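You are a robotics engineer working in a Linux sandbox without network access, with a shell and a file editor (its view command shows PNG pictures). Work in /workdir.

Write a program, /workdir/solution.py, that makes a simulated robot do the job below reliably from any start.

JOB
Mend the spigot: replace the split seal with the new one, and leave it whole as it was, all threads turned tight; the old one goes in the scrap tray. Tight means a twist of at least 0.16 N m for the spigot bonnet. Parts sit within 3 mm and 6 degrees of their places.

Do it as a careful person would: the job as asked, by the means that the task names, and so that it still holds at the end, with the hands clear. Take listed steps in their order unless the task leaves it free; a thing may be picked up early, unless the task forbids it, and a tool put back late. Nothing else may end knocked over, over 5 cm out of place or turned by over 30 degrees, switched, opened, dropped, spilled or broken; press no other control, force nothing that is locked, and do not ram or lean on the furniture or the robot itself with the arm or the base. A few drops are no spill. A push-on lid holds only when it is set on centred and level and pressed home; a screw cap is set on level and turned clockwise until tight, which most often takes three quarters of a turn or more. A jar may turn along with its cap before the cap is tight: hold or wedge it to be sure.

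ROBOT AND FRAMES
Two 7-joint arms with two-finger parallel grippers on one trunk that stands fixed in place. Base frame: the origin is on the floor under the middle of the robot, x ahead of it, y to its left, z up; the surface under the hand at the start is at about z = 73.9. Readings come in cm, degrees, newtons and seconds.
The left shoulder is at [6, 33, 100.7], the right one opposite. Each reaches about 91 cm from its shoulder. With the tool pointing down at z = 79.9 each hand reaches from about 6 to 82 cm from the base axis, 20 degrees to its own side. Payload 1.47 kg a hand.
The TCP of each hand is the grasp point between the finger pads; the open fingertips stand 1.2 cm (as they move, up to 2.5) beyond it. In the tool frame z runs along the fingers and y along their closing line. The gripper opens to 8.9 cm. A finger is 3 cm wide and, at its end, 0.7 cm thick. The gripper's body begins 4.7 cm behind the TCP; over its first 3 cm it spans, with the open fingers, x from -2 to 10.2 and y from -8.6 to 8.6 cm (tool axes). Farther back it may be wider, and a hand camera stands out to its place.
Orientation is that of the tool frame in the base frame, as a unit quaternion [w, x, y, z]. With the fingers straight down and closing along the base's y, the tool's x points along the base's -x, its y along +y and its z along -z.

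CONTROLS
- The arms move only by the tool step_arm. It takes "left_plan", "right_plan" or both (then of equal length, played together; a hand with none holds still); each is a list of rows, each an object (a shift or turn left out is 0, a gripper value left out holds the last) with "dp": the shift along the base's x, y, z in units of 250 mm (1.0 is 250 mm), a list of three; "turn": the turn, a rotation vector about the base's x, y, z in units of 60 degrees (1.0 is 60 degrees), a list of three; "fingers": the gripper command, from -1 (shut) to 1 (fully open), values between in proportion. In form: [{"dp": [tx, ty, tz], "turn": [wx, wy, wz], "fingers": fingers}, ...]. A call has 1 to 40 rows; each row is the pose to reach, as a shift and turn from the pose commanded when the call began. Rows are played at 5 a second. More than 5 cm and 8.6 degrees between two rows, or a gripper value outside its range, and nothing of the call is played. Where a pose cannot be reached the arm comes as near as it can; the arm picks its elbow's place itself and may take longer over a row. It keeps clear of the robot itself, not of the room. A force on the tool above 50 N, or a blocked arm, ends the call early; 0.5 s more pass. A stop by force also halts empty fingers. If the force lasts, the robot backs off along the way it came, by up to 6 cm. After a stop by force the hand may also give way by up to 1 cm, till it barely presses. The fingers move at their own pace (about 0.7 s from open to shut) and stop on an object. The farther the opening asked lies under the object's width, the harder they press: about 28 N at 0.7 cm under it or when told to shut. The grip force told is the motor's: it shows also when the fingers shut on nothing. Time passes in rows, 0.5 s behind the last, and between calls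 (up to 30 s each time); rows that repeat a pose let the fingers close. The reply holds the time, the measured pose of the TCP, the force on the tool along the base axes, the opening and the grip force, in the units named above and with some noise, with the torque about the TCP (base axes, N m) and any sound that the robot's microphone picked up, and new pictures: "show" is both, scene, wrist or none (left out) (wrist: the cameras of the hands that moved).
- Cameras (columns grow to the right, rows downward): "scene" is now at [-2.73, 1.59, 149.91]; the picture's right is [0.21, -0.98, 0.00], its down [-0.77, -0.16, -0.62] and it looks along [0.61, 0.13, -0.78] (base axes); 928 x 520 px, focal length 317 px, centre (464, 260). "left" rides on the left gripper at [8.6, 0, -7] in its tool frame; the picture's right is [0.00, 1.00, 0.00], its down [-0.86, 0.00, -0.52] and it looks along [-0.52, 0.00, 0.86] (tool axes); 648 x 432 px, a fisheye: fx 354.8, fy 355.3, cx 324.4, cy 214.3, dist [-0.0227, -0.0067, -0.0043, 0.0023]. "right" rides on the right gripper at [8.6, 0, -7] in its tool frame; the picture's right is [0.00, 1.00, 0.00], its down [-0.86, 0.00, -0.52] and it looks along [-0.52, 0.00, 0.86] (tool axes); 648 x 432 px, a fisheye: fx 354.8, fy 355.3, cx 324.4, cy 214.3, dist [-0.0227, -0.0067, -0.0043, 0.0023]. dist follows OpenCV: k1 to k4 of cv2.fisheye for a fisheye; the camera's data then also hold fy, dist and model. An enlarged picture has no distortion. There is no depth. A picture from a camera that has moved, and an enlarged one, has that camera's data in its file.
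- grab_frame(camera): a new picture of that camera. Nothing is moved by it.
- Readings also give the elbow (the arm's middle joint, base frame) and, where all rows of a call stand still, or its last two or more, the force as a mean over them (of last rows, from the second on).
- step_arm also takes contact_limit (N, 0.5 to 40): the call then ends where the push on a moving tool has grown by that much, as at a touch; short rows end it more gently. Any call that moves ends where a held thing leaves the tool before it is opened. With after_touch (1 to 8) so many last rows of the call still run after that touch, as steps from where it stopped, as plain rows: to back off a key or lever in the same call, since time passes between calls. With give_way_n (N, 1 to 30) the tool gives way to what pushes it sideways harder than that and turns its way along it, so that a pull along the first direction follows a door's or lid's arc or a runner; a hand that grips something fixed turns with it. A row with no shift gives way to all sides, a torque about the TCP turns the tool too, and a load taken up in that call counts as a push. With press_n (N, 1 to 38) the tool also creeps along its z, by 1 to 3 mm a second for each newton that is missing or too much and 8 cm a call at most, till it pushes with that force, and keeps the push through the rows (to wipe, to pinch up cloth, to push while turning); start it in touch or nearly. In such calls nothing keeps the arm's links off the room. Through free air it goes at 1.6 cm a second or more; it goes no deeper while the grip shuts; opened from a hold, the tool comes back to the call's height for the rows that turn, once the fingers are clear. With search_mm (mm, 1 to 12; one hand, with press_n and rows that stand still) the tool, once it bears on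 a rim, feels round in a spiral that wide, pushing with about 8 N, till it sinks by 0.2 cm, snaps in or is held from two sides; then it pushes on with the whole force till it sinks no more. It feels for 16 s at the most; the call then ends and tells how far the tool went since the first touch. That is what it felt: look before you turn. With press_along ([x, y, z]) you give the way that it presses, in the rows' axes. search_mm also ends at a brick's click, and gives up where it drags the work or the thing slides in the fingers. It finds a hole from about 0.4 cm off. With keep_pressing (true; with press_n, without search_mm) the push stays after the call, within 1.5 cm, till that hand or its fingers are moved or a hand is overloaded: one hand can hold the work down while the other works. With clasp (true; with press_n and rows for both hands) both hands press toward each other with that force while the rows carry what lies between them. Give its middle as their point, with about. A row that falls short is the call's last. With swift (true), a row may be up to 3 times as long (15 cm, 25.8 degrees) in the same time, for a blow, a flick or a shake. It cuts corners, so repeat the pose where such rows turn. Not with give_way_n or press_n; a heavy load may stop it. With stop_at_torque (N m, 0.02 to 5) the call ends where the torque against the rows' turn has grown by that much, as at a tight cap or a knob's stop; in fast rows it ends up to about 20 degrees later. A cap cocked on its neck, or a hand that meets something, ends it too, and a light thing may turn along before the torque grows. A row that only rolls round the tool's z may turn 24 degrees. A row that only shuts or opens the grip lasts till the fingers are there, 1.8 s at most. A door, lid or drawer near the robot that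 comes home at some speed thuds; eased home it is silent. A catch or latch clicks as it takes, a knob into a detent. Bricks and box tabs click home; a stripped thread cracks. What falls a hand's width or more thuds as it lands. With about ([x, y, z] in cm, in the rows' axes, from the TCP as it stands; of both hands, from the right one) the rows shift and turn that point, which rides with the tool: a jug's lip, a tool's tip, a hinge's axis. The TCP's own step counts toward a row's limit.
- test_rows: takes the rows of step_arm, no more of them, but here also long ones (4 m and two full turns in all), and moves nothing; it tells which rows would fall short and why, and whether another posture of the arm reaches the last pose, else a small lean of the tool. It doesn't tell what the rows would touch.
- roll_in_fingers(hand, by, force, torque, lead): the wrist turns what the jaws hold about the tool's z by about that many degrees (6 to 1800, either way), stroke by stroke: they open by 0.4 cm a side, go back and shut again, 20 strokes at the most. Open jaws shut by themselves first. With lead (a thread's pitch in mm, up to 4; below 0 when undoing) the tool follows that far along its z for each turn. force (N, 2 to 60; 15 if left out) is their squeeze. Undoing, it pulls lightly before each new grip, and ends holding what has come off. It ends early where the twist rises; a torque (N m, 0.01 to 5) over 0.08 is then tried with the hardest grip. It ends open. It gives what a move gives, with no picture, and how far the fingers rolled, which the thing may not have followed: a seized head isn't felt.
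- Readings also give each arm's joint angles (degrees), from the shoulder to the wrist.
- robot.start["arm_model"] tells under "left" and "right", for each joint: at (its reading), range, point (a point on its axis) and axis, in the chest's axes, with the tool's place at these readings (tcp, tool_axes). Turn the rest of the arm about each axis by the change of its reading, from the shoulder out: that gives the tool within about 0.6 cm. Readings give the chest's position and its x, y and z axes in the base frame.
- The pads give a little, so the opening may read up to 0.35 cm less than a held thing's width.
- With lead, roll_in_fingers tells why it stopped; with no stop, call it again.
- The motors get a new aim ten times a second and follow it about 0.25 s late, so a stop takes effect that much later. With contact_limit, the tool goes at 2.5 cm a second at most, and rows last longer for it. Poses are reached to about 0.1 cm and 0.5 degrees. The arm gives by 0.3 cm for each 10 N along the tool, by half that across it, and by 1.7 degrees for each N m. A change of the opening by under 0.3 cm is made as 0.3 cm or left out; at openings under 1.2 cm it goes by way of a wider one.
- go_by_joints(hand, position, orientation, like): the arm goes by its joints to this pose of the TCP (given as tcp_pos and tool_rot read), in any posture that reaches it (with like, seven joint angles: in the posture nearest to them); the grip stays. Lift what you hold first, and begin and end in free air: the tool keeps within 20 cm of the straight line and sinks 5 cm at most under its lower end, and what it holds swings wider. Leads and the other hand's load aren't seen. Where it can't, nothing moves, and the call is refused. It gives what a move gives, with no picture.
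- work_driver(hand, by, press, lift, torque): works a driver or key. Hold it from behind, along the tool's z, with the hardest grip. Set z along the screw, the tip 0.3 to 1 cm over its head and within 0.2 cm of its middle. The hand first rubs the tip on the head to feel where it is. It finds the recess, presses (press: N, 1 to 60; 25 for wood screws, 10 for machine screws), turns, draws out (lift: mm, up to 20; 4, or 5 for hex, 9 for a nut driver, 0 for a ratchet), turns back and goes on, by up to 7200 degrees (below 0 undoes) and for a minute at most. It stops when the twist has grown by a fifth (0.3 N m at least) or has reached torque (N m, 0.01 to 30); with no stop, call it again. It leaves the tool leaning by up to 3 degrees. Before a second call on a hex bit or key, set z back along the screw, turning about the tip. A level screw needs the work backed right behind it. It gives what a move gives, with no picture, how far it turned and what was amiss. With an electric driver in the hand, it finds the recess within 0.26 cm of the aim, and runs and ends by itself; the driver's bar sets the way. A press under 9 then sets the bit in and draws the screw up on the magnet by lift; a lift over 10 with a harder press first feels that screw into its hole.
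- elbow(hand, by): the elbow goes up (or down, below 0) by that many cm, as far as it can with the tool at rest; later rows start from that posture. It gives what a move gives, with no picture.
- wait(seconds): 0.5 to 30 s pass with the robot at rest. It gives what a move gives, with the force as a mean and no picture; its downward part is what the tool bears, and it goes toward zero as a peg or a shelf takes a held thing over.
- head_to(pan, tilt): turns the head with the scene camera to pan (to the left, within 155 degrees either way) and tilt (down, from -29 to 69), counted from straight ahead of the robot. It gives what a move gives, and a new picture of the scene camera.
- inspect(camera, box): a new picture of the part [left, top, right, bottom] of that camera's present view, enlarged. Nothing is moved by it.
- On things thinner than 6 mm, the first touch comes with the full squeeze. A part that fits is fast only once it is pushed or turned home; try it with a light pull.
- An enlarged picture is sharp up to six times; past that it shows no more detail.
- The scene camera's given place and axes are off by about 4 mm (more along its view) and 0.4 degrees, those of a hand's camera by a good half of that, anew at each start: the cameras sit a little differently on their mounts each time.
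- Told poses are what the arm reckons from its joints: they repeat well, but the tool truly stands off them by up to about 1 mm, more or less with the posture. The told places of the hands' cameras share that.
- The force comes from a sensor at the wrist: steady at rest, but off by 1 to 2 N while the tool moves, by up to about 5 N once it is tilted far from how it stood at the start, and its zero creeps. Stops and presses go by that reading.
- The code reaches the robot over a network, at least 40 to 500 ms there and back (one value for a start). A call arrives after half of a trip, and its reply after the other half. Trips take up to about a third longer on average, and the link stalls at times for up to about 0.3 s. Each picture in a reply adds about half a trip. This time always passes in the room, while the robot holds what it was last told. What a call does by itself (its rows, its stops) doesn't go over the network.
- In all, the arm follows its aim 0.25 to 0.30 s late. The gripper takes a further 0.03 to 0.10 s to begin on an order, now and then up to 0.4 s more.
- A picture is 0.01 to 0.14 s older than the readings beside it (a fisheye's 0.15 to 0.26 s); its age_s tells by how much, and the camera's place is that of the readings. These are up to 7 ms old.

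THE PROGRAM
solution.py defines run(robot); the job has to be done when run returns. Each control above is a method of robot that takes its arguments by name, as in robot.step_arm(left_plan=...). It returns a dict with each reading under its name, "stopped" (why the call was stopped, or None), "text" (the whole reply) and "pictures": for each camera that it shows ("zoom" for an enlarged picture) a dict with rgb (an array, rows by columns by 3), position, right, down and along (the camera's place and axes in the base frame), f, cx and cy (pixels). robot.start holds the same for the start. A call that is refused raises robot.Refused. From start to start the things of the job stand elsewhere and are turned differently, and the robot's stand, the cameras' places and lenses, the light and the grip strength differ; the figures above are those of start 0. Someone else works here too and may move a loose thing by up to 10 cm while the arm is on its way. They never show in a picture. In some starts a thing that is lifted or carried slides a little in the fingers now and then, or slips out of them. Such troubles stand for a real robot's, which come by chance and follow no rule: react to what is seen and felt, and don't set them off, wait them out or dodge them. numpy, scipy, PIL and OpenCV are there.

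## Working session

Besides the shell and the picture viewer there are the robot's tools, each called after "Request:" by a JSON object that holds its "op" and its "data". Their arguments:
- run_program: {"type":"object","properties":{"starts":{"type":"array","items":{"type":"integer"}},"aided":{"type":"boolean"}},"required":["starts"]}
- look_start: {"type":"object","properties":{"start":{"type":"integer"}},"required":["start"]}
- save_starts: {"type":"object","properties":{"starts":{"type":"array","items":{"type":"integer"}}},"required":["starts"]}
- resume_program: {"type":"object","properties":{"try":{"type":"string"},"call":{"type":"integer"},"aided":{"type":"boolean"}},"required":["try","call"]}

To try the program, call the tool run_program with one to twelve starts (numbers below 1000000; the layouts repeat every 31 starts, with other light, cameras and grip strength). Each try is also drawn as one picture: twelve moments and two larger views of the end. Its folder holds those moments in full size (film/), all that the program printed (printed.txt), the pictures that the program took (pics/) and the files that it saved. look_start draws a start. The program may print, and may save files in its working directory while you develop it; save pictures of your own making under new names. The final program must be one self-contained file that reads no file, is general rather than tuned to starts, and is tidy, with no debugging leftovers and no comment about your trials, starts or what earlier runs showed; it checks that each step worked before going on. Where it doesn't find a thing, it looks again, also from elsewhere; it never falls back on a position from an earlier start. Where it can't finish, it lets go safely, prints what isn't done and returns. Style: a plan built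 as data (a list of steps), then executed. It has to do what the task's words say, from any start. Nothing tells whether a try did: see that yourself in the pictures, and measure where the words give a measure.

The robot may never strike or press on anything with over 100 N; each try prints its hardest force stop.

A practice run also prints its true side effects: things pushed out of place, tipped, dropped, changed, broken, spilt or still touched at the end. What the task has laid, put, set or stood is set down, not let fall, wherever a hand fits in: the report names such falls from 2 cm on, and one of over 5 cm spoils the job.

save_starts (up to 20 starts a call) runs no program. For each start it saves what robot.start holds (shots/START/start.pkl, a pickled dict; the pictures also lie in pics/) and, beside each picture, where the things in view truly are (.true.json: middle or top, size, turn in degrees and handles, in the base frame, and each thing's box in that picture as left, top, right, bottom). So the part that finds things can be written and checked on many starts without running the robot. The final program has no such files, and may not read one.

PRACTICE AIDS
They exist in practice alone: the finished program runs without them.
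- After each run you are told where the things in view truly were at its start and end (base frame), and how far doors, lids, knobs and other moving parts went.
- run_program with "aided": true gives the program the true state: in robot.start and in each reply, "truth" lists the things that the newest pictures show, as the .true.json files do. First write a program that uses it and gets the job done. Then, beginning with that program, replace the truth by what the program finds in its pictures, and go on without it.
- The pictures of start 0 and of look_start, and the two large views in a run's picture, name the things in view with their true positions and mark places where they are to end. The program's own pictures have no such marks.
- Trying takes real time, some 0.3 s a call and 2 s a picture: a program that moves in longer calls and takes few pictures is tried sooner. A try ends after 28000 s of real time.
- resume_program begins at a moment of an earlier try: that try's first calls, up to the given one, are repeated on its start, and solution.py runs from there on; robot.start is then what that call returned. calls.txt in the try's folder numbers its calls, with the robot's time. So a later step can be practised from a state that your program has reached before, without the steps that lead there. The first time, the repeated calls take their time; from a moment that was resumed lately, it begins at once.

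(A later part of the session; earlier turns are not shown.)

```bash
cd /workdir; wc -l dev/sol.py; sed -n 1,520p dev/sol.py
```

```text
1472 dev/sol.py
"""Mend the spigot: open it, swap the split seal for the new one, and close it tight again.

The job is the list of steps in PLAN. Each step looks before it acts and checks its result;
after a setback (a part that slipped, was moved or did not seat) it is taken up again from
what is then seen. Lengths are in cm, angles in degrees, forces in newtons.
"""
from dataclasses import dataclass, replace
from itertools import product

import cv2
import numpy as np
from scipy import ndimage
from scipy.spatial import KDTree
from scipy.spatial.transform import Rotation

UP = np.array([0.0, 0.0, 1.0])
TABLE = 74.0
NECK = 9.05            # top of the spigot's open neck, above the table
BORE = 1.4             # inner radius of that neck
TRAY = (5.5, 4.25)     # half length and half width of the scrap tray

FULL_OPENING = 8.9
FINGER_TIP = 2.45      # how far shut fingers reach beyond the TCP
PINCH = 1.7            # how far beyond the TCP they pinch a standing part
WRIST_REACH = 63.5     # from the shoulder to the wrist joint
WORK_YAW = 90.0        # at the spigot the hand's camera looks along the table

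TIGHT = 0.16           # N m that the bonnet has to bear
TIGHTEN_TO = 0.3
HARDEST_PUSH = 38.0
ATTEMPTS = 6
DEAD_END = 7.0         # the cost of a grip or a place that gets a part no further


class Setback(Exception):
    """A step did not come off; it may be tried again."""


class Slipped(Setback):
    """The held part left the fingers."""


class Missing(Exception):
    """A thing is nowhere to be seen."""


# ---------------------------------------------------------------- parts and poses

def unit(vectors):
    return vectors / np.linalg.norm(vectors, axis=-1, keepdims=True)


def heading(angle):
    """The level direction at this angle from the base's x."""
    angle = np.radians(angle)
    return np.stack([np.cos(angle), np.sin(angle), 0 * angle], axis=-1)


def tilted(tilts, step):
    """Directions that lean from the vertical by these angles, to all sides."""
    return [np.sin(tilt) * heading(turn) + np.cos(tilt) * UP
            for tilt, turn in product(np.radians(tilts), np.arange(0.0, 360, step))]


def angle_of(vector):
    return np.degrees(np.arctan2(vector[1], vector[0]))


def apart(a, b):
    """The level distance between points."""
    return np.linalg.norm(np.subtract(a, b)[..., :2], axis=-1)


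def wrapped(angle):
    return (angle + 180) % 360 - 180


@dataclass(frozen=True)
class Pose:
    """Where a round part is: the middle of its base, and the direction of its axis."""
    base: np.ndarray
    axis: np.ndarray

    def at(self, height):
        return self.base + np.multiply.outer(height, self.axis)

    def moved(self, twist, pivot):
        """Shifted by twist[:3] and turned about the pivot by the rotation vector twist[3:]."""
        turn = Rotation.from_rotvec(twist[3:], degrees=True)
        return Pose(pivot + turn.apply(self.base - pivot) + twist[:3], turn.apply(self.axis))

    @property
    def upright(self):
        return self.axis[2] > 0.7

    @property
    def lying(self):
        return abs(self.axis[2]) <= 0.7


@dataclass(frozen=True)
class Part:
    """A round part; heights count from its base along its axis."""
    name: str
    colour: str
    shape: tuple        # stacked cylinders: (radius, from, to)
    rims: tuple = ()    # circles that show as edges: (radius, height)
    seat: float = 0.0   # height of its base above the table when it is fitted
    hold: float = 0.0   # height of the TCP in an upright grip
    width: float = 0.0  # the opening in that grip
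    waist: float = 0.0  # where it is taken in any other grip
    paint: float = 0.0  # height at which its colour begins
    droop: float = 0.0  # how far its top end sinks when it lies

    @property
    def length(self):
        return self.shape[-1][2]

    @property
    def radius(self):
        return max(radius for radius, _, _ in self.shape)

    def above(self, height):
        """What is left of the part above this height."""
        return replace(self, rims=tuple(rim for rim in self.rims if rim[1] >= height),
                       shape=tuple((r, max(low, height), high) for r, low, high in self.shape
                                   if high > height))

    def below(self, height):
        return replace(self, shape=tuple((r, low, min(high, height)) for r, low, high in self.shape if low < height))

    def surface(self, pose, rings=3):
        """Points on each of its cylinders."""
        across = unit(np.cross(pose.axis, UP if pose.lying else heading(0.0)))
        ring = heading(np.arange(0, 360, 15.0))[:, :2] @ [across, np.cross(pose.axis, across)]
        return np.array([np.concatenate([centre + r * ring for centre in pose.at(np.linspace(low, high, rings))])
                         for r, low, high in self.shape])


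BONNET = Part('bonnet', 'red', shape=((2.19, 0, 4.95),),
              rims=((2.19, 0), (1.75, 0), (2.19, 4.95), (0.66, 4.95)),
              seat=7.87, hold=3.45, width=4.4, waist=2.6)
STEM = Part('stem', 'red', shape=((1.19, 0, 2), (0.9, 2, 3.6), (0.59, 3.6, 6.2)),
            rims=((1.19, 0), (1.19, 2), (0.59, 5), (0.45, 6.2)),
            seat=8.8, hold=4.7, width=1.8, waist=2.1, paint=5.0, droop=8.0)
NEW_SEAL = Part('new seal', 'blue', shape=((0.93, 0, 0.3), (1.27, 0.3, 2.17), (0.78, 2.17, 3.77)),
                rims=((0.93, 0), (1.27, 0.3), (1.27, 2.17), (0.78, 2.17), (0.7, 3.77)),
                seat=6.6, hold=5.1, width=1.5, waist=2.1)
OLD_SEAL = replace(NEW_SEAL, name='split seal', colour='tan')
CLOSED = replace(BONNET, name='bonnet with the stem showing',
                 shape=BONNET.shape + ((0.59, 4.95, 7.13),),
                 rims=((2.19, 0), (2.19, 4.95), (0.59, 5.93), (0.45, 7.13)))
BODY = Part('body of the spigot', 'black', shape=((0.8, 2, 3.8), (1.95, 3.8, NECK)))
PIPE = Part('pipe with its flange and nut', 'black', shape=((1, 2, 5.4), (1.7, 5.4, 7.5), (1, 7.5, 8.2)), seat=5.6)
BRACKET = np.array(list(product([6.2], np.linspace(-3, 3, 9), np.linspace(1, 7.9, 9))))


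@dataclass(frozen=True)
class Stance:
    """A pose of a hand. Its camera looks toward yaw; lean tilts the fingers to the camera's side."""
    tcp: np.ndarray
    yaw: float
    lean: float = 0.0

    @property
    def rotation(self):
        return Rotation.from_euler('ZY', [self.yaw, 180 + self.lean], degrees=True)

    @property
    def overhang(self):
        """How far the lowest corner of a finger is under the TCP."""
        lean = np.radians(self.lean)
        return FINGER_TIP * np.cos(lean) + 1.5 * abs(np.sin(lean))

    def shifted(self, by):
        return replace(self, tcp=self.tcp + by)

    def level_at(self, z):
        return self.shifted((z - self.tcp[2]) * UP)

    def toward(self, other, share):
        return Stance(self.tcp + share * (other.tcp - self.tcp), self.yaw + share * (other.yaw - self.yaw),
                      self.lean + share * (other.lean - self.lean))

    def to_tool(self, pose):
        back = self.rotation.inv()
        return Pose(back.apply(pose.base - self.tcp), back.apply(pose.axis))

    def from_tool(self, pose):
        return Pose(self.tcp + self.rotation.apply(pose.base), self.rotation.apply(pose.axis))


# ---------------------------------------------------------------- seeing

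class View:
    """A picture with its camera, and the colours in it balanced on the pale green table."""

    def __init__(self, picture, hand=None):
        mount = hand.mount if hand else np.zeros(6)
        told = np.array([picture['right'], picture['down'], picture['along']], float)
        self.origin = picture['position'] + mount[:3] @ told
        self.axes = Rotation.from_rotvec(mount[3:], degrees=True).as_matrix().T @ told
        self.fingers = (hand.stance, hand.opening) if hand else None

        self.focal = np.array([picture['f'], picture.get('fy', picture['f'])])
        self.centre = np.array([picture['cx'], picture['cy']])
        self.angles = np.linspace(0, 1.4, 2000)
        if picture.get('model') == 'fisheye':
            self.radii = self.angles * np.polyval([*picture['dist'][::-1], 1], self.angles ** 2)
        else:
            self.radii = np.tan(self.angles)

        self.rgb = cv2.GaussianBlur(picture['rgb'].astype(np.float32), (0, 0), 0.8)
        logs = np.log(cv2.GaussianBlur(self.rgb, (0, 0), 0.6) + 6)
        self.light = logs[..., 1]
        self.red, self.blue = logs[..., 0] - self.light, logs[..., 2] - self.light
        table = ((abs(self.red + self.blue + 0.24) < 0.11) & (abs(self.red - self.blue) < 0.2)
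                 & (self.light > 4.3))
        if table.mean() > 0.02:
            self.red -= np.median(self.red[table]) + 0.11
            self.blue -= np.median(self.blue[table]) + 0.11

    def project(self, points):
        local = (points - self.origin) @ self.axes.T
        aside = np.linalg.norm(local[..., :2], axis=-1, keepdims=True) + 1e-9
        radius = np.interp(np.arctan2(aside, local[..., 2:]), self.angles, self.radii)
        return self.centre + self.focal * local[..., :2] / aside * radius

    def rays(self, pixels):
        flat = (pixels - self.centre) / self.focal
        radius = np.linalg.norm(flat, axis=-1, keepdims=True) + 1e-9
        angle = np.interp(radius, self.radii, self.angles)
        return np.concatenate([flat / radius * np.sin(angle), np.cos(angle)], axis=-1) @ self.axes

    def hit(self, rays, z):
        """Where the rays meet this level."""
        return self.origin + rays * (z - self.origin[2]) / np.minimum(rays[..., 2:], -1e-3)

    @staticmethod
    def sample(image, pixels, border=cv2.BORDER_REPLICATE):
        return cv2.remap(image, pixels.astype(np.float32), None, cv2.INTER_LINEAR, borderMode=border)

    def mask(self, colour):
        r, b = self.red, self.blue
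        if colour == 'table':
            sure = maybe = (abs(r + b + 0.25) < 0.09) & (abs(r - b) < 0.08) & (self.light > 4.0)
        elif colour == 'red':
            sure, maybe = r + 1.5 * np.minimum(b, 0) > 0.25, (r > 0.2) & (r > -b)
        elif colour == 'blue':
            sure, maybe = (b - r > 0.55) & (b > 0.15), (b - r > 0.35) & (b > 0.05)
        elif colour == 'yellow':
            sure = maybe = (b < -0.45) & (r + 0.15 * b < 0.1)
        else:
            sure = maybe = (b < -0.3) & (r + 0.15 * b > 0.08) & (r < -0.65 * b)
        core = cv2.morphologyEx(sure.astype(np.uint8), cv2.MORPH_OPEN, np.ones((3, 3)))
        return cv2.dilate(core, np.ones((7, 7))) & maybe

    def patches(self, colour):
        """The outlines of the patches of this colour."""
        outlines, _ = cv2.findContours(self.mask(colour), cv2.RETR_EXTERNAL, cv2.CHAIN_APPROX_NONE)
        return [outline[:, 0] for outline in outlines]

    def edges(self, part, pose):
        """Points on those edges of the part that the camera can see, and the edges' directions."""
        eye = self.origin - pose.base
        outward = eye - (eye @ pose.axis) * pose.axis
        plane = unit(np.array([outward, np.cross(pose.axis, outward)]))
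        points, tangents = [], []
        for radius, height in part.rims:
            turns = np.linspace(0, 360, int(16 + 20 * radius), endpoint=False)
            points.append(pose.at(height) + radius * heading(turns)[:, :2] @ plane)
            tangents.append(heading(turns + 90)[:, :2] @ plane)
        for (radius, low, high), side in product(part.shape, (-1, 1)):
            heights = np.arange(low + 0.15, high - 0.1, 0.25)
            turn = side * np.degrees(np.arccos(min(radius / np.linalg.norm(outward), 1)))
            points.append(pose.at(heights) + radius * heading(turn)[:2] @ plane)
            tangents.append(np.tile(pose.axis, (len(heights), 1)))
        points, tangents = np.concatenate(points), np.concatenate(tangents)

        sight = points[:, None] + np.arange(0.1, 7, 0.1)[:, None] * unit(self.origin - points)[:, None]
        along = (sight - pose.base) @ pose.axis
        aside = np.linalg.norm(sight - pose.at(along), axis=-1)
        hidden = np.any([(aside < radius - 0.02) & (along > low + 0.01) & (along < high - 0.01)
                         for radius, low, high in part.shape], axis=(0, 2))
        if self.fingers:
            stance, opening = self.fingers
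            x, y, z = np.moveaxis((sight - stance.tcp) @ stance.rotation.as_matrix(), -1, 0)
            behind = (abs(x) < 1.55) & (abs(abs(y) - opening / 2 - 0.6) < 0.7) & (z < FINGER_TIP + 0.1)
            hidden |= behind.any(axis=1) & (behind.any(axis=1).mean() < 0.8)
        return points[~hidden], tangents[~hidden]

    def fit(self, part, pose, shifts, turns=(), pivot=None):
        """Move the pose, by up to the given shifts and turns, till its edges lie on the picture's.

        Returns the pose and how sharply its edges show, from 0 to 1.
        """
        twists = np.array([[*shift, 0, 0, 0] for shift in shifts] + [[0, 0, 0, *turn] for turn in turns])
        pivot = pose.at(part.length / 2) if pivot is None else pivot
        first, amounts = pose, np.zeros(len(twists))
        for scale in (1, 0.3, 0.1):
            points, tangents = self.edges(part, pose)
            if len(points) < 10:
                return pose, 0.0
            pixels = self.project(points)
            normals = unit(self.project(points + 0.02 * tangents) - pixels + 1e-9)[:, ::-1] * [-1, 1]
            flow = twists[:, None, :3] + np.cross(np.radians(twists[:, None, 3:]), points - pivot)
            across = ((self.project(points + flow / 100) - pixels) * normals).sum(axis=-1) * 100
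            reach = abs(across).max(axis=1) * scale

            # Edge strength along each normal, in quarters of a pixel.
            half = int(4 * reach.sum()) + 4
            offsets = np.arange(-half - 2, half + 3)[:, None] / 4
            colours = self.sample(self.rgb, pixels[:, None] + offsets * normals[:, None])
            slope = np.linalg.norm(colours[:, 4:] - colours[:, :-4], axis=-1)
            strength = slope / (slope + np.minimum(2 + 0.06 * colours[:, 2:-2].max(axis=-1), 8))

            counts = np.clip(reach / 1.5, 5, 14 if len(twists) < 4 else 6).astype(int)
            ranges = [np.linspace(-scale, scale, 2 * count + 1) for count in counts]
            steps = np.stack(np.meshgrid(*ranges), axis=-1).reshape(-1, len(ranges))
            scores = strength[np.arange(len(points)), (4 * steps @ across + half + 0.5).astype(int)].mean(axis=1)
            best = np.argmax(scores - 0.02 * ((amounts + steps) ** 2).sum(axis=1))
            amounts += steps[best]
            pose = first.moved(amounts @ twists, pivot)
        return pose, scores[best]

    def silhouette(self, part, pose):
        """The mask that the coloured portion of the part would fill."""
        layers = [(part.above(part.paint), 1)]
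        if (self.origin - pose.base) @ pose.axis < part.paint:
            layers.append((part.below(part.paint), 0))
        drawn = np.zeros(self.light.shape, np.uint8)
        for portion, value in layers:
            for cylinder in portion.surface(pose):
                cv2.fillConvexPoly(drawn, cv2.convexHull(self.project(cylinder).round().astype(np.int32)), value)
        return drawn

    def blot_out(self, part, pose):
        """Take the colour out of the picture where this part is."""
        blot = cv2.dilate(self.silhouette(part, pose), np.ones((3, 3))) > 0
        self.red[blot] = self.blue[blot] = 0

    def coverage(self, part, pose):
        """The share of that mask that has the part's colour."""
        drawn = self.silhouette(part, pose)
        return np.count_nonzero(drawn & self.mask(part.colour)) / max(np.count_nonzero(drawn), 1)

    def overlap(self, part, pose, patch):
        """How well that mask matches the patch, from 0 to 1."""
        drawn = self.silhouette(part, pose)
        seen = cv2.fillPoly(np.zeros_like(drawn), [patch], 1)
        return np.count_nonzero(drawn & seen) / np.count_nonzero(drawn | seen)


@dataclass(frozen=True)
class Sighting:
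    """A patch that has the colour and about the size of a part, if that part is at this place."""
    patch: np.ndarray
    ray: np.ndarray
    place: np.ndarray
    misfit: float


def sightings(view, part, level):
    """What could be the part, were its base at this level. An unpainted portion may hide some of it."""
    painted = part.above(part.paint)
    span = 1.08 * np.sqrt(sum(2 * radius * (high - low) for radius, low, high in painted.shape))
    for patch in view.patches(part.colour):
        rays = view.rays(cv2.convexHull(patch)[:, 0])
        moments = cv2.moments(patch)
        if moments['m00'] < 4:
            continue
        ray = view.rays(np.array([moments['m10'], moments['m01']]) / moments['m00'])
        middle = view.hit(ray, level + (part.paint + part.length) / 2)
        size = np.sqrt(abs(np.cross(rays, np.roll(rays, 1, axis=0)).sum(axis=0) @ ray) / 2)
        excess = np.log(size * np.linalg.norm(middle - view.origin) / span)
        if ray[2] < -0.3 and (-1.0 if part.paint else -0.55) < excess < 0.55:
            yield Sighting(patch, ray, np.array([*middle[:2], level]), abs(excess))


def likeliest(found, least):
    """Of (pose, score) pairs, the pose with the best score if that is at least so much; or None."""
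    return max([(None, least), *found], key=lambda pair: pair[1])[0]


# ---------------------------------------------------------------- what is on the table

class Bench:
    """What is known of the table: its bare places, and where the things of the job are."""

    def __init__(self):
        self.cells = np.stack(np.meshgrid(np.arange(10.0, 115), np.arange(-80.0, 81), [TABLE],
                                          indexing='ij'), axis=-1)[:, :, 0]
        self.bare = np.zeros(self.cells.shape[:2], bool)
        self.spigot = None      # foot of its axis
        self.pipe = heading(0.0)
        self.tray = None        # its middle, and the direction of its long side
        self.fitted = [OLD_SEAL, STEM, BONNET]
        self.loose = {}         # part: pose

    def notice(self, view):
        """Take in what a picture shows of the table, the tray and the new seal."""
        seen = view.sample(view.mask('table'), view.project(self.cells), cv2.BORDER_CONSTANT)
        self.bare |= ndimage.binary_opening(seen, np.ones((2, 2)))
        for patch in view.patches('yellow'):
            rays = view.rays(patch)
            middle, sides, angle = cv2.minAreaRect(view.hit(rays, TABLE + 1.1)[:, :2].astype(np.float32))
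            middle = np.array([*middle, TABLE])
            excess = np.sort(sides)[::-1] - 2 * np.array(TRAY)
            if rays[:, 2].max() < -0.5 and np.all(abs(excess - 1.2) < 2) and self.bare_round(middle, 9) > 0.3:
                self.tray = Pose(middle, heading(angle + 90.0 * (sides[1] > sides[0])))
        if NEW_SEAL in self.loose:
            last = self.loose[NEW_SEAL].base
            places = [place for place in self.places_of(view, NEW_SEAL) if apart(place, last) < 13]
            if len(places) == 1 and apart(places[0], last) > 3:
                self.loose[NEW_SEAL] = Pose(places[0], UP)

    def bare_round(self, point, radius):
        """The share of the table that is bare on a circle round the point."""
        return self.bare[abs(apart(self.cells, point) - radius) < 1].sum() / (4 * np.pi * radius)

    def places_of(self, view, part):
        """Places on the table where the picture shows something like the part, the likeliest first."""
        found = sorted(sightings(view, part, TABLE), key=lambda sighting: sighting.misfit)
        return [sighting.place for sighting in found
                if self.bare_round(sighting.place, 4) > 0.3 or self.floor(sighting.place) > TABLE]

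    def find_upright(self, views, part, level):
        """The pose of the part that stands at this level, from the picture that shows it best; or None."""
        found = []
        for view in views:
            for sighting in sightings(view, part, level):
                if self.bare_round(sighting.place, 9) > 0.3:
                    pose, sharpness = view.fit(part, Pose(sighting.place, UP), np.eye(3)[:2])
                    found.append((pose, sharpness * view.overlap(part, pose, sighting.patch)))
        return likeliest(found, 0.5)

    def find_pipe(self, views):
        """The direction in which the pipe leaves the spigot."""
        root, near_side = self.spigot + PIPE.seat * UP, replace(PIPE.below(6), rims=((1.6, 5.4), (1.6, 6)))
        fits = max(([view.fit(near_side, Pose(root, axis), [], [12 * UP], root) for view in views]
                    for axis in tilted([90], 15)), key=lambda fits: sum(sharpness for _, sharpness in fits))
        return unit(np.median([pose.axis for pose, _ in fits], axis=0))

    def on_plate(self, points, margin=0.0):
        offset = points - self.spigot
        return ((abs(offset @ self.pipe - 1) < 5.5 + margin)
                & (abs(offset @ np.cross(UP, self.pipe)) < 6 + margin))

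    def overhung(self, points):
        """Are the points under the spigot's body or its pipe?"""
        along, aside = np.array([self.pipe, np.cross(UP, self.pipe)]) @ (points - self.spigot).T
        return (np.hypot(along, aside) < BODY.radius - 0.2) | ((along > 0) & (along < PIPE.length) & (abs(aside) < 1))

    def in_tray(self, points, margin=0.0):
        offset = points - self.tray.base
        return ((abs(offset @ self.tray.axis) < TRAY[0] + margin)
                & (abs(offset @ np.cross(UP, self.tray.axis)) < TRAY[1] + margin))

    def floor(self, point):
        """The level on which a loose part rests here."""
        raised = (self.spigot is not None and self.on_plate(point)) or (self.tray and self.in_tray(point))
        return TABLE + 0.45 * bool(raised)

    def seated(self, part, raised=0.0):
        return Pose(self.spigot + (part.seat + raised) * UP, UP)

    def is_seated(self, part, pose):
        return pose is not None and np.linalg.norm(pose.base - self.seated(part).base) < 0.25

    def perched(self, pose):
        """Is a part in this pose up on the spigot?"""
        return pose.base[2] > TABLE + 6 and apart(pose.base, self.spigot) < 3

    def showing(self, part, pose):
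        """The portion of a part in this pose that the spigot's neck does not hide."""
        sunk = self.perched(pose) and part.radius < BORE
        return part.above(min(TABLE + NECK - 0.5 - pose.base[2], part.length - 1)) if sunk else part

    def obstacles(self, without=None):
        """Points on all that a hand must keep off. What is not known rises like a ramp."""
        unknown = np.maximum.accumulate(self.bare, axis=0) & ~self.bare
        things, points = [(part, pose) for part, pose in self.loose.items() if part != without], []
        if self.spigot is not None:
            unknown &= ~self.on_plate(self.cells, 1.5)
            things += [(part, self.seated(part)) for part in (BODY, *self.fitted)]
            things.append((PIPE, replace(self.seated(PIPE), axis=self.pipe)))
            points.append(self.spigot + BRACKET @ [self.pipe, np.cross(UP, self.pipe), UP])
        points += [part.surface(pose, rings=5).reshape(-1, 3)[::2] for part, pose in things]
        if self.tray:
            unknown &= ~self.in_tray(self.cells, 2)
            rim = self.in_tray(self.cells, 0.5) & ~self.in_tray(self.cells, -0.5)
            points.append(self.cells[rim] + 2.2 * UP)
        depth = ndimage.distance_transform_edt(unknown)
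        ramp = (depth > 2) & (depth < 16)
        points.append(self.cells[ramp] + np.outer(2 * depth[ramp] - 4, UP))
        return np.concatenate(points)

    @property
    def middle(self):
        """The middle of the table, where a part that slips has most room to roll."""
        return self.cells[self.bare].mean(axis=0)

    def free_spots(self):
        """Places with bare table all round, each with the room that it has."""
        taken = ~self.bare | self.in_tray(self.cells, 1) | self.on_plate(self.cells, 1)
        for part, pose in self.loose.items():
            taken |= apart(self.cells, pose.at(part.length / 2)) < 3
        room = ndimage.distance_transform_edt(~taken)[::2, ::2]
        return zip(self.cells[::2, ::2][room > 4.5], room[room > 4.5])

    def recognise(self, view, part, last):
        """The pose in which a close picture shows a loose part, given the last that was known; or None."""
        if part is STEM and BONNET in self.loose and apart(self.loose[BONNET].base, last.base) < 20:
            bonnet = self.recognise(view, BONNET, self.loose[BONNET])
            if bonnet:  # it has the colour of the stem's tip
                self.loose[BONNET] = bonnet
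                view.blot_out(BONNET, bonnet)
        on_floor = [seen for seen in sightings(view, part, TABLE) if apart(seen.place, last.base) < 14]
        found = [self.resting_fit(view, part, seen, axis)
                 for seen, axis in product(on_floor, (UP, -UP, *tilted([90 + part.droop], 15)))]
```

```bash
cd /workdir; sed -n 520,1000p dev/sol.py
```

```text
                 for seen, axis in product(on_floor, (UP, -UP, *tilted([90 + part.droop], 15)))]
        on_neck = []
        if apart(last.base, self.spigot) < 14:
            found += [(pose, score) for pose, score in self.fits_on_spigot(view, part) if score > 0.5]
            on_neck = [seen for seen in sightings(view, part, TABLE + NECK)
                       if apart(seen.place, self.spigot) < part.length]
        if not likeliest(found, 0.6):
            propped = (self.resting_fit(view, part, seen, axis)
                       for seen, axis in product(on_floor + on_neck, tilted([18, 36, 54, 72, 100], 30)))
            found += [(pose, score - 0.07) for pose, score in propped]
        if last.lying:  # from its side, the bonnet looks alike both ways round
            found = [(pose, score + 0.02 * pose.axis @ last.axis) for pose, score in found]
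        return likeliest(found, 0.38)

    def resting_fit(self, view, part, sighting, axis):
        """The pose and score of a part that rests where it is sighted, with about this axis."""
        middle, ray, shifts = (part.paint + part.length) / 2, sighting.ray, list(0.5 * np.eye(3)[:2])
        if sighting.place[2] > TABLE:
            level = ray * [1, 1, 0]
            depth = (self.spigot + middle * axis - view.origin) @ level / (level @ level + 1e-3)
            centre, shifts = view.origin + depth * ray, [*shifts, 2 * ray]
        else:
            lift = -part.surface(Pose(-middle * axis, axis))[..., 2].min()
            centre = view.hit(ray, self.floor(view.hit(ray, TABLE + lift)) + lift)
        guess = Pose(centre - middle * axis, axis)
        showing = self.showing(part, guess)
        pose, sharpness = view.fit(showing, guess, shifts, [12 * UP] if abs(axis[2]) < 1 else [], centre)
        return pose, sharpness * view.overlap(showing, pose, sighting.patch)

    def fits_on_spigot(self, view, part):
        """Poses, with their scores, of a part that stands upright on the spigot."""
        for raised in np.arange(0, 6.5, 0.8):
            guess = self.seated(part, raised)
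            showing = self.showing(part, guess)
            pose, sharpness = view.fit(showing, guess, [0.5 * UP, 0.4 * view.axes[0]])
            yield pose, sharpness * view.coverage(showing, pose)

    def on_spigot(self, view, part):
        return likeliest(self.fits_on_spigot(view, part), 0.5)


# ---------------------------------------------------------------- a hand

@dataclass
class Load:
    """A part in a hand. Its poses are in the tool's frame."""
    part: Part
    pose: Pose
    width: float
    lean: float         # of the hand that took it
    seen: Pose = None   # as the camera measured it; None unless the grip is good enough to fit the part


class Hand:
    """An arm with its gripper and its camera."""

    def __init__(self, robot, side):
        self.robot, self.side, self.reply = robot, side, robot.start
        model = robot.start['arm_model'][side]
        self.shoulder = np.add(robot.start['chest position'], model['point'][0])
        self.swing_sense = np.sign(model['axis'][0][2])
        self.roll_sense = -np.sign(np.dot(model['axis'][6], model['tool_axes'][2]))
        self.mount = np.zeros(6)    # error of the camera's place and turn, in its own axes
        self.idle = np.zeros(3)     # what the force sensor reads in free air
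        self.load = None
        self.snags = []             # stances that did not work
        outward = np.sign(self.shoulder[1]) * heading(90.0)
        self.rest = np.array([*self.shoulder[:2], TABLE + 32]) + 42 * heading(0.0) + 12 * outward

    def read(self, name):
        return np.array(self.reply[f'{self.side}_{name}'], float)

    @property
    def opening(self):
        return float(self.read('opening'))

    @property
    def force(self):
        return self.read('force') - self.idle

    @property
    def rotation(self):
        return Rotation.from_quat(np.roll(self.read('tool_rot'), -1))

    @property
    def stance(self):
        """The measured pose; its yaw is counted the way that the wrist is wound."""
        tcp, (_, closing, along) = self.read('tcp_pos'), self.rotation.as_matrix().T
        wound = self.bearing(tcp) + 180 + self.roll_sense * self.read('joint angles')[6]
        yaw = wound + wrapped(angle_of(closing) - 90 - wound)
        return Stance(tcp, yaw, np.degrees(np.arctan2(-along @ heading(yaw), -along[2])))

    def bearing(self, point):
        return angle_of(point - self.shoulder)

    def unwound(self, stance):
        """The same stance, with the yaw that the wrist can reach without passing its stop."""
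        bearing = self.bearing(stance.tcp)
        return replace(stance, yaw=bearing + (stance.yaw - bearing) % 360)

    def wrist(self, stance):
        along = stance.rotation.apply(UP)
        inward = -heading(self.bearing(stance.tcp))
        return stance.tcp - 24.7 * along + 7.6 * unit(inward - (inward @ along) * along)

    def outward(self, stance):
        """How far the fingers point away from the shoulder; far out, the wrist would tip over."""
        return stance.rotation.apply(UP) @ heading(self.bearing(stance.tcp))

    def reaches(self, stance):
        return (22 < np.linalg.norm(self.wrist(stance) - self.shoulder) < WRIST_REACH
                and abs(wrapped(stance.yaw - self.bearing(stance.tcp))) > 25 and self.outward(stance) < 0.6)

    def clearance(self, stance, opening, obstacles):
        """The least gap that gripper, camera and forearm leave to the obstacles and the table."""
        half, axes = opening / 2, stance.rotation.as_matrix()
        boxes = np.array([[(-1.5, half, 0), (1.5, half + 0.8, FINGER_TIP)],
                          [(-1.5, half, -2), (1.5, half + 1.2, 1.2)],
                          [(-1.6, half, -3.5), (1.6, half + 3, -1)],
                          [(-2.2, 0, -8), (2.2, 5.7 + 0.65 * half, -3.5)],
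                          [(-3.7, 0, -19), (3.7, 5.3, -8)],
                          [(3.7, 0, -12), (10.7, 1.8, -6.3)],
                          [(-6, 0, -31), (6, 6, -17)]])
        local = (obstacles - stance.tcp) @ axes
        local[:, 1] = abs(local[:, 1])
        gap = np.maximum(boxes[:, None, 0] - local, local - boxes[:, None, 1]).max(axis=2).min(initial=9)
        lowest = stance.tcp[2] + (boxes[3:] * axes[2]).min(axis=1).sum(axis=1).min()
        wrist = self.wrist(stance)
        arm = wrist + np.outer([0, 0.15, 0.3], self.shoulder + 15 * UP - wrist)
        arm_gap = np.linalg.norm(obstacles - arm[:, None], axis=2).min(initial=99) - 6.5
        return min(gap, arm_gap, lowest - TABLE, wrist[2] - 6.5 - TABLE)

    def snag(self, stance, trouble):
        """Note that the stance did not work, so that another is tried next; returns the setback."""
        self.snags.append(stance)
        return Setback(trouble)

    def snags_near(self, stance):
        return sum(apart(snag.tcp, stance.tcp) < 5 and abs(wrapped(snag.yaw - stance.yaw)) < 50
                   and abs(snag.lean - stance.lean) < 25 for snag in self.snags)

    def look(self):
        """Come to rest and take a picture."""
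        self.take(self.robot.wait(seconds=0.5))
        return View(self.robot.grab_frame(camera=self.side)['pictures'][self.side], self)

    def take(self, reply):
        """Keep the reply's readings; returns why its call was stopped, or an empty string."""
        self.reply, stopped = reply, reply['stopped'] or ''
        if self.load and (self.opening < 0.5 or 'left the tool' in stopped):
            raise Slipped(f'the {self.load.part.name} slipped out of the fingers')
        return stopped

    def play(self, rows, **options):
        return self.take(self.robot.step_arm(**{f'{self.side}_plan': rows}, **options))

    def move(self, *goals, pace=3.0, **options):
        """Go straight from stance to stance, at so many cm a row; returns why it was stopped, if it was."""
        path = [self.stance]
        for goal in goals:
            start = path[-1]
            goal = replace(goal, yaw=start.yaw + wrapped(goal.yaw - start.yaw))
            turn = abs(goal.yaw - start.yaw) + abs(goal.lean - start.lean)
            count = int(np.ceil(max(1, np.linalg.norm(goal.tcp - start.tcp) / pace, turn / 7.5)))
            path += [start.toward(goal, (i + 1) / count) for i in range(count)]
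        tcp, rotation = path[0].tcp, self.rotation
        for first in range(1, len(path), 23):
            leg = path[first:first + 23]
            rows = [{'dp': ((stance.tcp - tcp) / 25).tolist(),
                     'turn': ((stance.rotation * rotation.inv()).as_rotvec(degrees=True) / 60).tolist()}
                    for stance in leg]
            stopped = self.play(rows + rows[-1:], **options)
            if stopped:
                return stopped
            tcp, rotation = leg[-1].tcp, leg[-1].rotation
        return ''

    def misses(self, goal):
        """How far the hand is off the stance; five degrees count as a cm."""
        turn = np.degrees((goal.rotation * self.rotation.inv()).magnitude())
        return max(np.linalg.norm(goal.tcp - self.stance.tcp), turn / 5)

    def settle(self, goal, within=0.16):
        """In free air, make good what is left of the way to the stance."""
        for _ in range(4):
            if self.misses(goal) > within:
                self.move(goal)

    def nudge(self, by):
        """Shift the aim by so much, whatever the hand bears on."""
        count = int(np.linalg.norm(by) / 3) + 1
        return self.play([{'dp': (by / 25 * min(row / count, 1)).tolist()} for row in range(1, count + 3)])

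    def open_to(self, opening):
        self.play([{'fingers': float(np.clip(2 * opening / FULL_OPENING - 1, -1, 1))}] * 3)

    def tare(self):
        self.idle = self.read('force')

    def ease(self):
        """Give way till the hand bears on nothing."""
        for _ in range(8):
            if np.linalg.norm(self.force) < 3:
                return
            self.nudge(self.force * [0.02, 0.02, 0.04])

    def fit_load(self, view, guess, span=1.0):
        """The held part's pose in the tool's frame as the picture shows it, and how sharply."""
        stance = self.stance
        x, y, z = stance.rotation.as_matrix().T
        pose, sharpness = view.fit(self.load.part, stance.from_tool(guess), [0.6 * span * x, span * z],
                                   [14 * span * y], stance.tcp + 1.2 * z)
        return stance.to_tool(pose), sharpness

    def follow_slide(self):
        """Correct the held part's pose if it has slid in the fingers."""
        load, view = self.load, self.look()
        _, unmoved = self.fit_load(view, load.seen, span=0.05)
        seen, sharpness = self.fit_load(view, load.seen)
        if sharpness < 0.4 or abs(self.opening - load.width) > 0.35:
            load.seen = None
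            raise Setback(f'the {load.part.name} has slid too far in the fingers')
        if sharpness > unmoved + 0.08:
            load.pose = Pose(load.pose.base + seen.base - load.seen.base,
                             unit(load.pose.axis + seen.axis - load.seen.axis))
            load.seen = seen

    def release(self):
        self.load = None
        self.open_to(self.opening + 2.2)

    def roll(self, by, **options):
        """Turn the bonnet along its thread; returns why that ended, if it did."""
        return self.take(self.robot.roll_in_fingers(hand=self.side, by=by, lead=3 if by > 0 else -3, **options))

    def raise_elbow(self):
        """Bring the elbow back up if it has swung aside."""
        stance = self.stance
        swing = self.swing_sense * self.read('joint angles')[0] - self.bearing(stance.tcp)
        if abs(swing) > 35 and abs(stance.lean) < 5:
            self.take(self.robot.elbow(hand=self.side, by=15))

    def untangle(self):
        """Rise to the resting place, and there take the plain posture: elbow up, wrist unwound."""
        self.nudge(10 * UP)
        self.nudge(self.rest - self.stance.tcp)
        bearing = self.bearing(self.rest)
        orientation = np.roll(Stance(self.rest, bearing + 180).rotation.as_quat(), 1)
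        self.take(self.robot.go_by_joints(hand=self.side, position=self.rest.tolist(), orientation=orientation.tolist(),
                                          like=[float(self.swing_sense * bearing), 0, 0, 100, 0, 85, 0]))


# ---------------------------------------------------------------- choosing grips and places

@dataclass(frozen=True)
class Choice:
    """A way to take or to set down a part."""
    cost: float
    hand: Hand
    stance: Stance
    width: float
    lift: float = 4.5       # from how far above the hand comes down
    plain: bool = False     # whether it is the grip in which the part can be fitted
    cramped: bool = False
    run_in: float = 0.0     # how far ahead of the stance the hand comes down, to go on level from there

    @property
    def opening(self):
        return min(self.width + 1 if self.cramped else max(self.width + 2.6, 4.5), FULL_OPENING)

    @property
    def beside(self):
        return self.stance.shifted(self.run_in * heading(self.stance.yaw))

    @property
    def hover(self):
        return self.beside.shifted(self.lift * UP)

    def squeezed_in(self):
        """The same grip for a tight corner: barely open, by the pads' edges or tips, or from the side."""
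        backs = (0, 0.7, 2.5) if self.plain and self.width > NEW_SEAL.width else (0, 0.7)
        for aside, back, run_in in product((-1.1, 0, 1.1), backs, (0, 4, -4)):
            stance = self.stance.shifted(self.stance.rotation.apply([aside, 0, -back]))
            yield replace(self, cost=self.cost + abs(aside) + back + abs(run_in) / 4, stance=stance,
                          plain=False, cramped=True, run_in=run_in)

    def clearance(self, obstacles):
        """The least gap on the way in, and with the fingers shut."""
        gap = self.hand.clearance(self.stance, self.width, obstacles)
        for stance in (self.stance, self.stance.toward(self.beside, 0.5),
                       *(self.beside.toward(self.hover, share) for share in np.linspace(0, 1, 5))):
            if gap > 0:
                gap = min(gap, self.hand.clearance(stance, self.opening, obstacles))
        return gap


def cheapest(choices, obstacles, leads_on=None):
    """The choice in reach that costs least, or None. A narrow gap costs more, as does a dead end."""
    best, least = None, np.inf
    for choice in sorted(choices, key=lambda choice: choice.cost):
        hand, stance = choice.hand, choice.stance
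        if choice.cost >= least:
            break
        gap = choice.clearance(obstacles) if hand.reaches(stance) and hand.reaches(choice.hover) else 0
        if gap > 0.1:
            cost = choice.cost + 2 * max(2 - gap, 0) ** 2 + 5 * max(hand.outward(stance) - 0.25, 0)
            cost += 3 * hand.snags_near(stance)
            if cost < least and leads_on and not leads_on(choice):
                cost += DEAD_END
            if cost < least:
                best, least = choice, cost
    return best


def grips(part, pose, floor):
    """The ways to take a part: (stance, width, whether it is taken by its top, from above)."""
    if pose.upright:
        for yaw in np.arange(0, 360, 15.0):
            yield Stance(pose.at(part.hold - PINCH) + PINCH * UP, yaw), part.width, True
    if pose.lying:
        ways = [(angle_of(pose.axis) + turn, part.length if turn % 180 else 2 * part.radius)
                for turn in (0, 90, 180, 270)]
    else:
        ways = [(yaw, 2 * part.radius) for yaw in np.arange(0, 360, 30.0)]
    for (yaw, width), lean in product(ways, (-28, 0, 20, 35, 50, 62)):
        stance = Stance(pose.at(part.length / 2 if width == part.length else part.waist), yaw, lean)
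        stance = stance.shifted(-1.2 * stance.rotation.apply(UP))
        if lean or not pose.upright:
            yield stance.level_at(max(stance.tcp[2], floor + 0.3 + stance.overhang)), width, False


def centred(part, held):
    """The pose in the tool's frame into which the closing fingers push a part."""
    axis = held.axis if abs(held.axis[1]) > 0.8 else unit(held.axis * [1, 0, 1])
    return Pose(held.at(part.length / 2) * [1, 0, 1] - part.length / 2 * axis, axis)


def resting_lean(held, lean):
    """The lean at which a hand that took a part at this lean had best set it down: upright if it can."""
    if abs(held.axis[1]) < 0.5:
        upright = np.degrees(np.arctan2(held.axis[0], -held.axis[2]))
        for candidate in (upright, wrapped(upright - 90), wrapped(upright + 90)):
            if -38 < candidate < 74:
                return float(np.clip(candidate, -30, 66))
    return lean


# ---------------------------------------------------------------- the job

class Job:
    """The steps of the job, and the handling that they share."""

    def __init__(self, robot):
        self.robot = robot
        self.hands = [Hand(robot, side) for side in ('left', 'right')]
        self.main = self.hands[0]   # the hand that works at the spigot
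        self.bench = Bench()

    # -- getting about

    def look(self, hand=None):
        view = hand.look() if hand else View(self.robot.grab_frame(camera='scene')['pictures']['scene'])
        self.bench.notice(view)
        return view

    def passes(self, hand, stance, obstacles):
        """Do the hand and its load keep well off everything in this stance?"""
        if hand.load:
            points = hand.load.part.surface(stance.from_tool(hand.load.pose)).reshape(-1, 3)
            middle = points.mean(axis=0)
            under = obstacles[apart(obstacles, middle) < apart(points, middle).max() + 2]
            if points[:, 2].min() < under[:, 2].max(initial=TABLE + 2.5) + 1.7:
                return False
        return stance.tcp[2] > TABLE + 6.5 and hand.clearance(stance, hand.opening, obstacles) > 2

    def cross(self, hand, goal):
        """Go to the stance over whatever is in the way. A load is kept low, to fall little if it slips."""
        start, goal = hand.stance, hand.unwound(goal)
        if abs(goal.yaw - start.yaw) > 30 and max(start.lean, goal.lean) > 25:
            self.cross(hand, replace(start, lean=min(start.lean, 0)))
            self.cross(hand, replace(goal, lean=min(goal.lean, 0)))
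            start = hand.stance
        pace, path = 2.0 if hand.load else 3.5, []
        way = max(apart(start.tcp, goal.tcp) / pace, (abs(goal.yaw - start.yaw) + abs(goal.lean - start.lean)) / 7.5)
        if way > 0.4:
            obstacles, levels = self.bench.obstacles(), []
            line = [start.toward(goal, share) for share in np.linspace(0, 1, int(way) + 2)]
            for stance in line:
                z = min(start.tcp[2], goal.tcp[2]) if hand.load else stance.tcp[2]
                while z < TABLE + 32 and not self.passes(hand, stance.level_at(z), obstacles):
                    z += 0.7
                levels.append(z)
            path = [stance.level_at(z) for stance, z in zip(line, ndimage.maximum_filter1d(levels, 3))]
            path = [path[0], *path, path[-1]]
        if hand.misses(goal) > 0.16 and hand.move(*path, goal, pace=pace):
            raise hand.snag(goal, f'the {hand.side} hand met something on its way')

    def withdraw(self, hand):
        """Take the hand to its own side, out of the way."""
        if apart(hand.stance.tcp, hand.rest) > 3:
            stance = hand.stance
            self.cross(hand, Stance(hand.rest, stance.yaw + hand.bearing(hand.rest) - hand.bearing(stance.tcp)))

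    def travel(self, hand, goal, opening=None):
        """Bring the hand to the stance, and check that it got there."""
        for other in self.hands:
            if other is not hand:
                self.withdraw(other)
        if opening and abs(hand.opening - opening) > 0.3:
            hand.open_to(opening)
        if not hand.load:
            hand.raise_elbow()
        self.cross(hand, goal)
        hand.settle(goal)
        if hand.misses(goal) > 0.5:
            hand.untangle()
            self.cross(hand, goal)
            hand.settle(goal)
        if hand.misses(goal) > 0.5:
            raise hand.snag(goal, f'the {hand.side} hand cannot get to where it has to')

    def views_around(self, point):
        """Pictures from ever more places, for as long as they are asked for."""
        yield self.look()
        for ahead, left in ((0, 0), (-8, 22), (-8, -22), (-20, 0), (-8, -42), (-8, 42)):
            place = np.array([point[0] + ahead, point[1] + left, TABLE + 27])
            hand = min(self.hands, key=lambda hand: apart(hand.shoulder, place) - 12 * (hand is self.main))
            distance, bearing = apart(place, hand.shoulder), hand.bearing(place)
            place += (np.clip(distance, 46, 58) - distance) * heading(bearing)
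            for turn in (45, 135, 225, 315):
                self.travel(hand, Stance(place, bearing + turn), FULL_OPENING)
                yield self.look(hand)
            self.withdraw(hand)
            pan, tilt = angle_of(place), np.degrees(np.arctan2(75, np.hypot(*place[:2])))
            self.robot.head_to(pan=float(pan), tilt=float(tilt))
            yield self.look()

    # -- finding, taking and setting down loose parts

    def grip_choices(self, part, pose, yaw=WORK_YAW):
        """The ways to take a loose part, each with whether it gets the part on to where it is needed."""
        floor = TABLE + NECK if self.bench.perched(pose) else self.bench.floor(pose.base)
        for (stance, width, by_top), hand in product(grips(part, pose, floor), self.hands):
            held = stance.to_tool(pose)
            after = replace(stance, lean=resting_lean(held, stance.lean)).from_tool(held)
            if part is OLD_SEAL:
                helps = apart(hand.shoulder, self.bench.tray.base) < 76
            else:
                helps = (by_top and hand is self.main) or after.axis[2] > pose.axis[2] + 0.5
            cost = abs(wrapped(stance.yaw - yaw)) / 120 + abs(stance.lean) / 25 + 3 * abs(held.axis[1])
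            cost += (hand is not self.main) + 1.5 * (not by_top) + DEAD_END * (not helps)
            yield Choice(cost, hand, stance, width, max(6.5, TABLE + 12 - stance.tcp[2]), by_top), helps

    def choose_grip(self, part, pose, yaw=WORK_YAW):
        """The best grip with room to spare, or else one for a tight corner; or None."""
        bench, points = self.bench, part.surface(pose).reshape(-1, 3)
        obstacles = bench.obstacles(without=part)
        roomy = [choice for choice, _ in self.grip_choices(part, pose, yaw)]
        for choices in roomy, (tight for choice in roomy for tight in choice.squeezed_in()):
            grip = cheapest([choice for choice in choices if bench.perched(pose)
                             or not bench.overhung(points + choice.beside.tcp - choice.stance.tcp).any()], obstacles)
            if grip:
                return grip
        return None

    def guesses(self, part, last, aloft):
        """Where a loose part may be: first where it was last, then wherever a picture shows its like."""
        yield last
        if apart(last.base, aloft.base) < 8:
            yield aloft
        for view in self.views_around(last.base):
            for place in sorted(self.bench.places_of(view, part), key=lambda place: apart(place, last.base)):
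                if apart(place, last.base) < 45:
                    yield Pose(place, UP)

    def recognise(self, hand, part, last):
        """The pose of a loose part as the hand sees it from where it is, or None."""
        pose = self.bench.recognise(self.look(hand), part, last)
        if pose:
            self.bench.loose[part] = pose
        return pose
```

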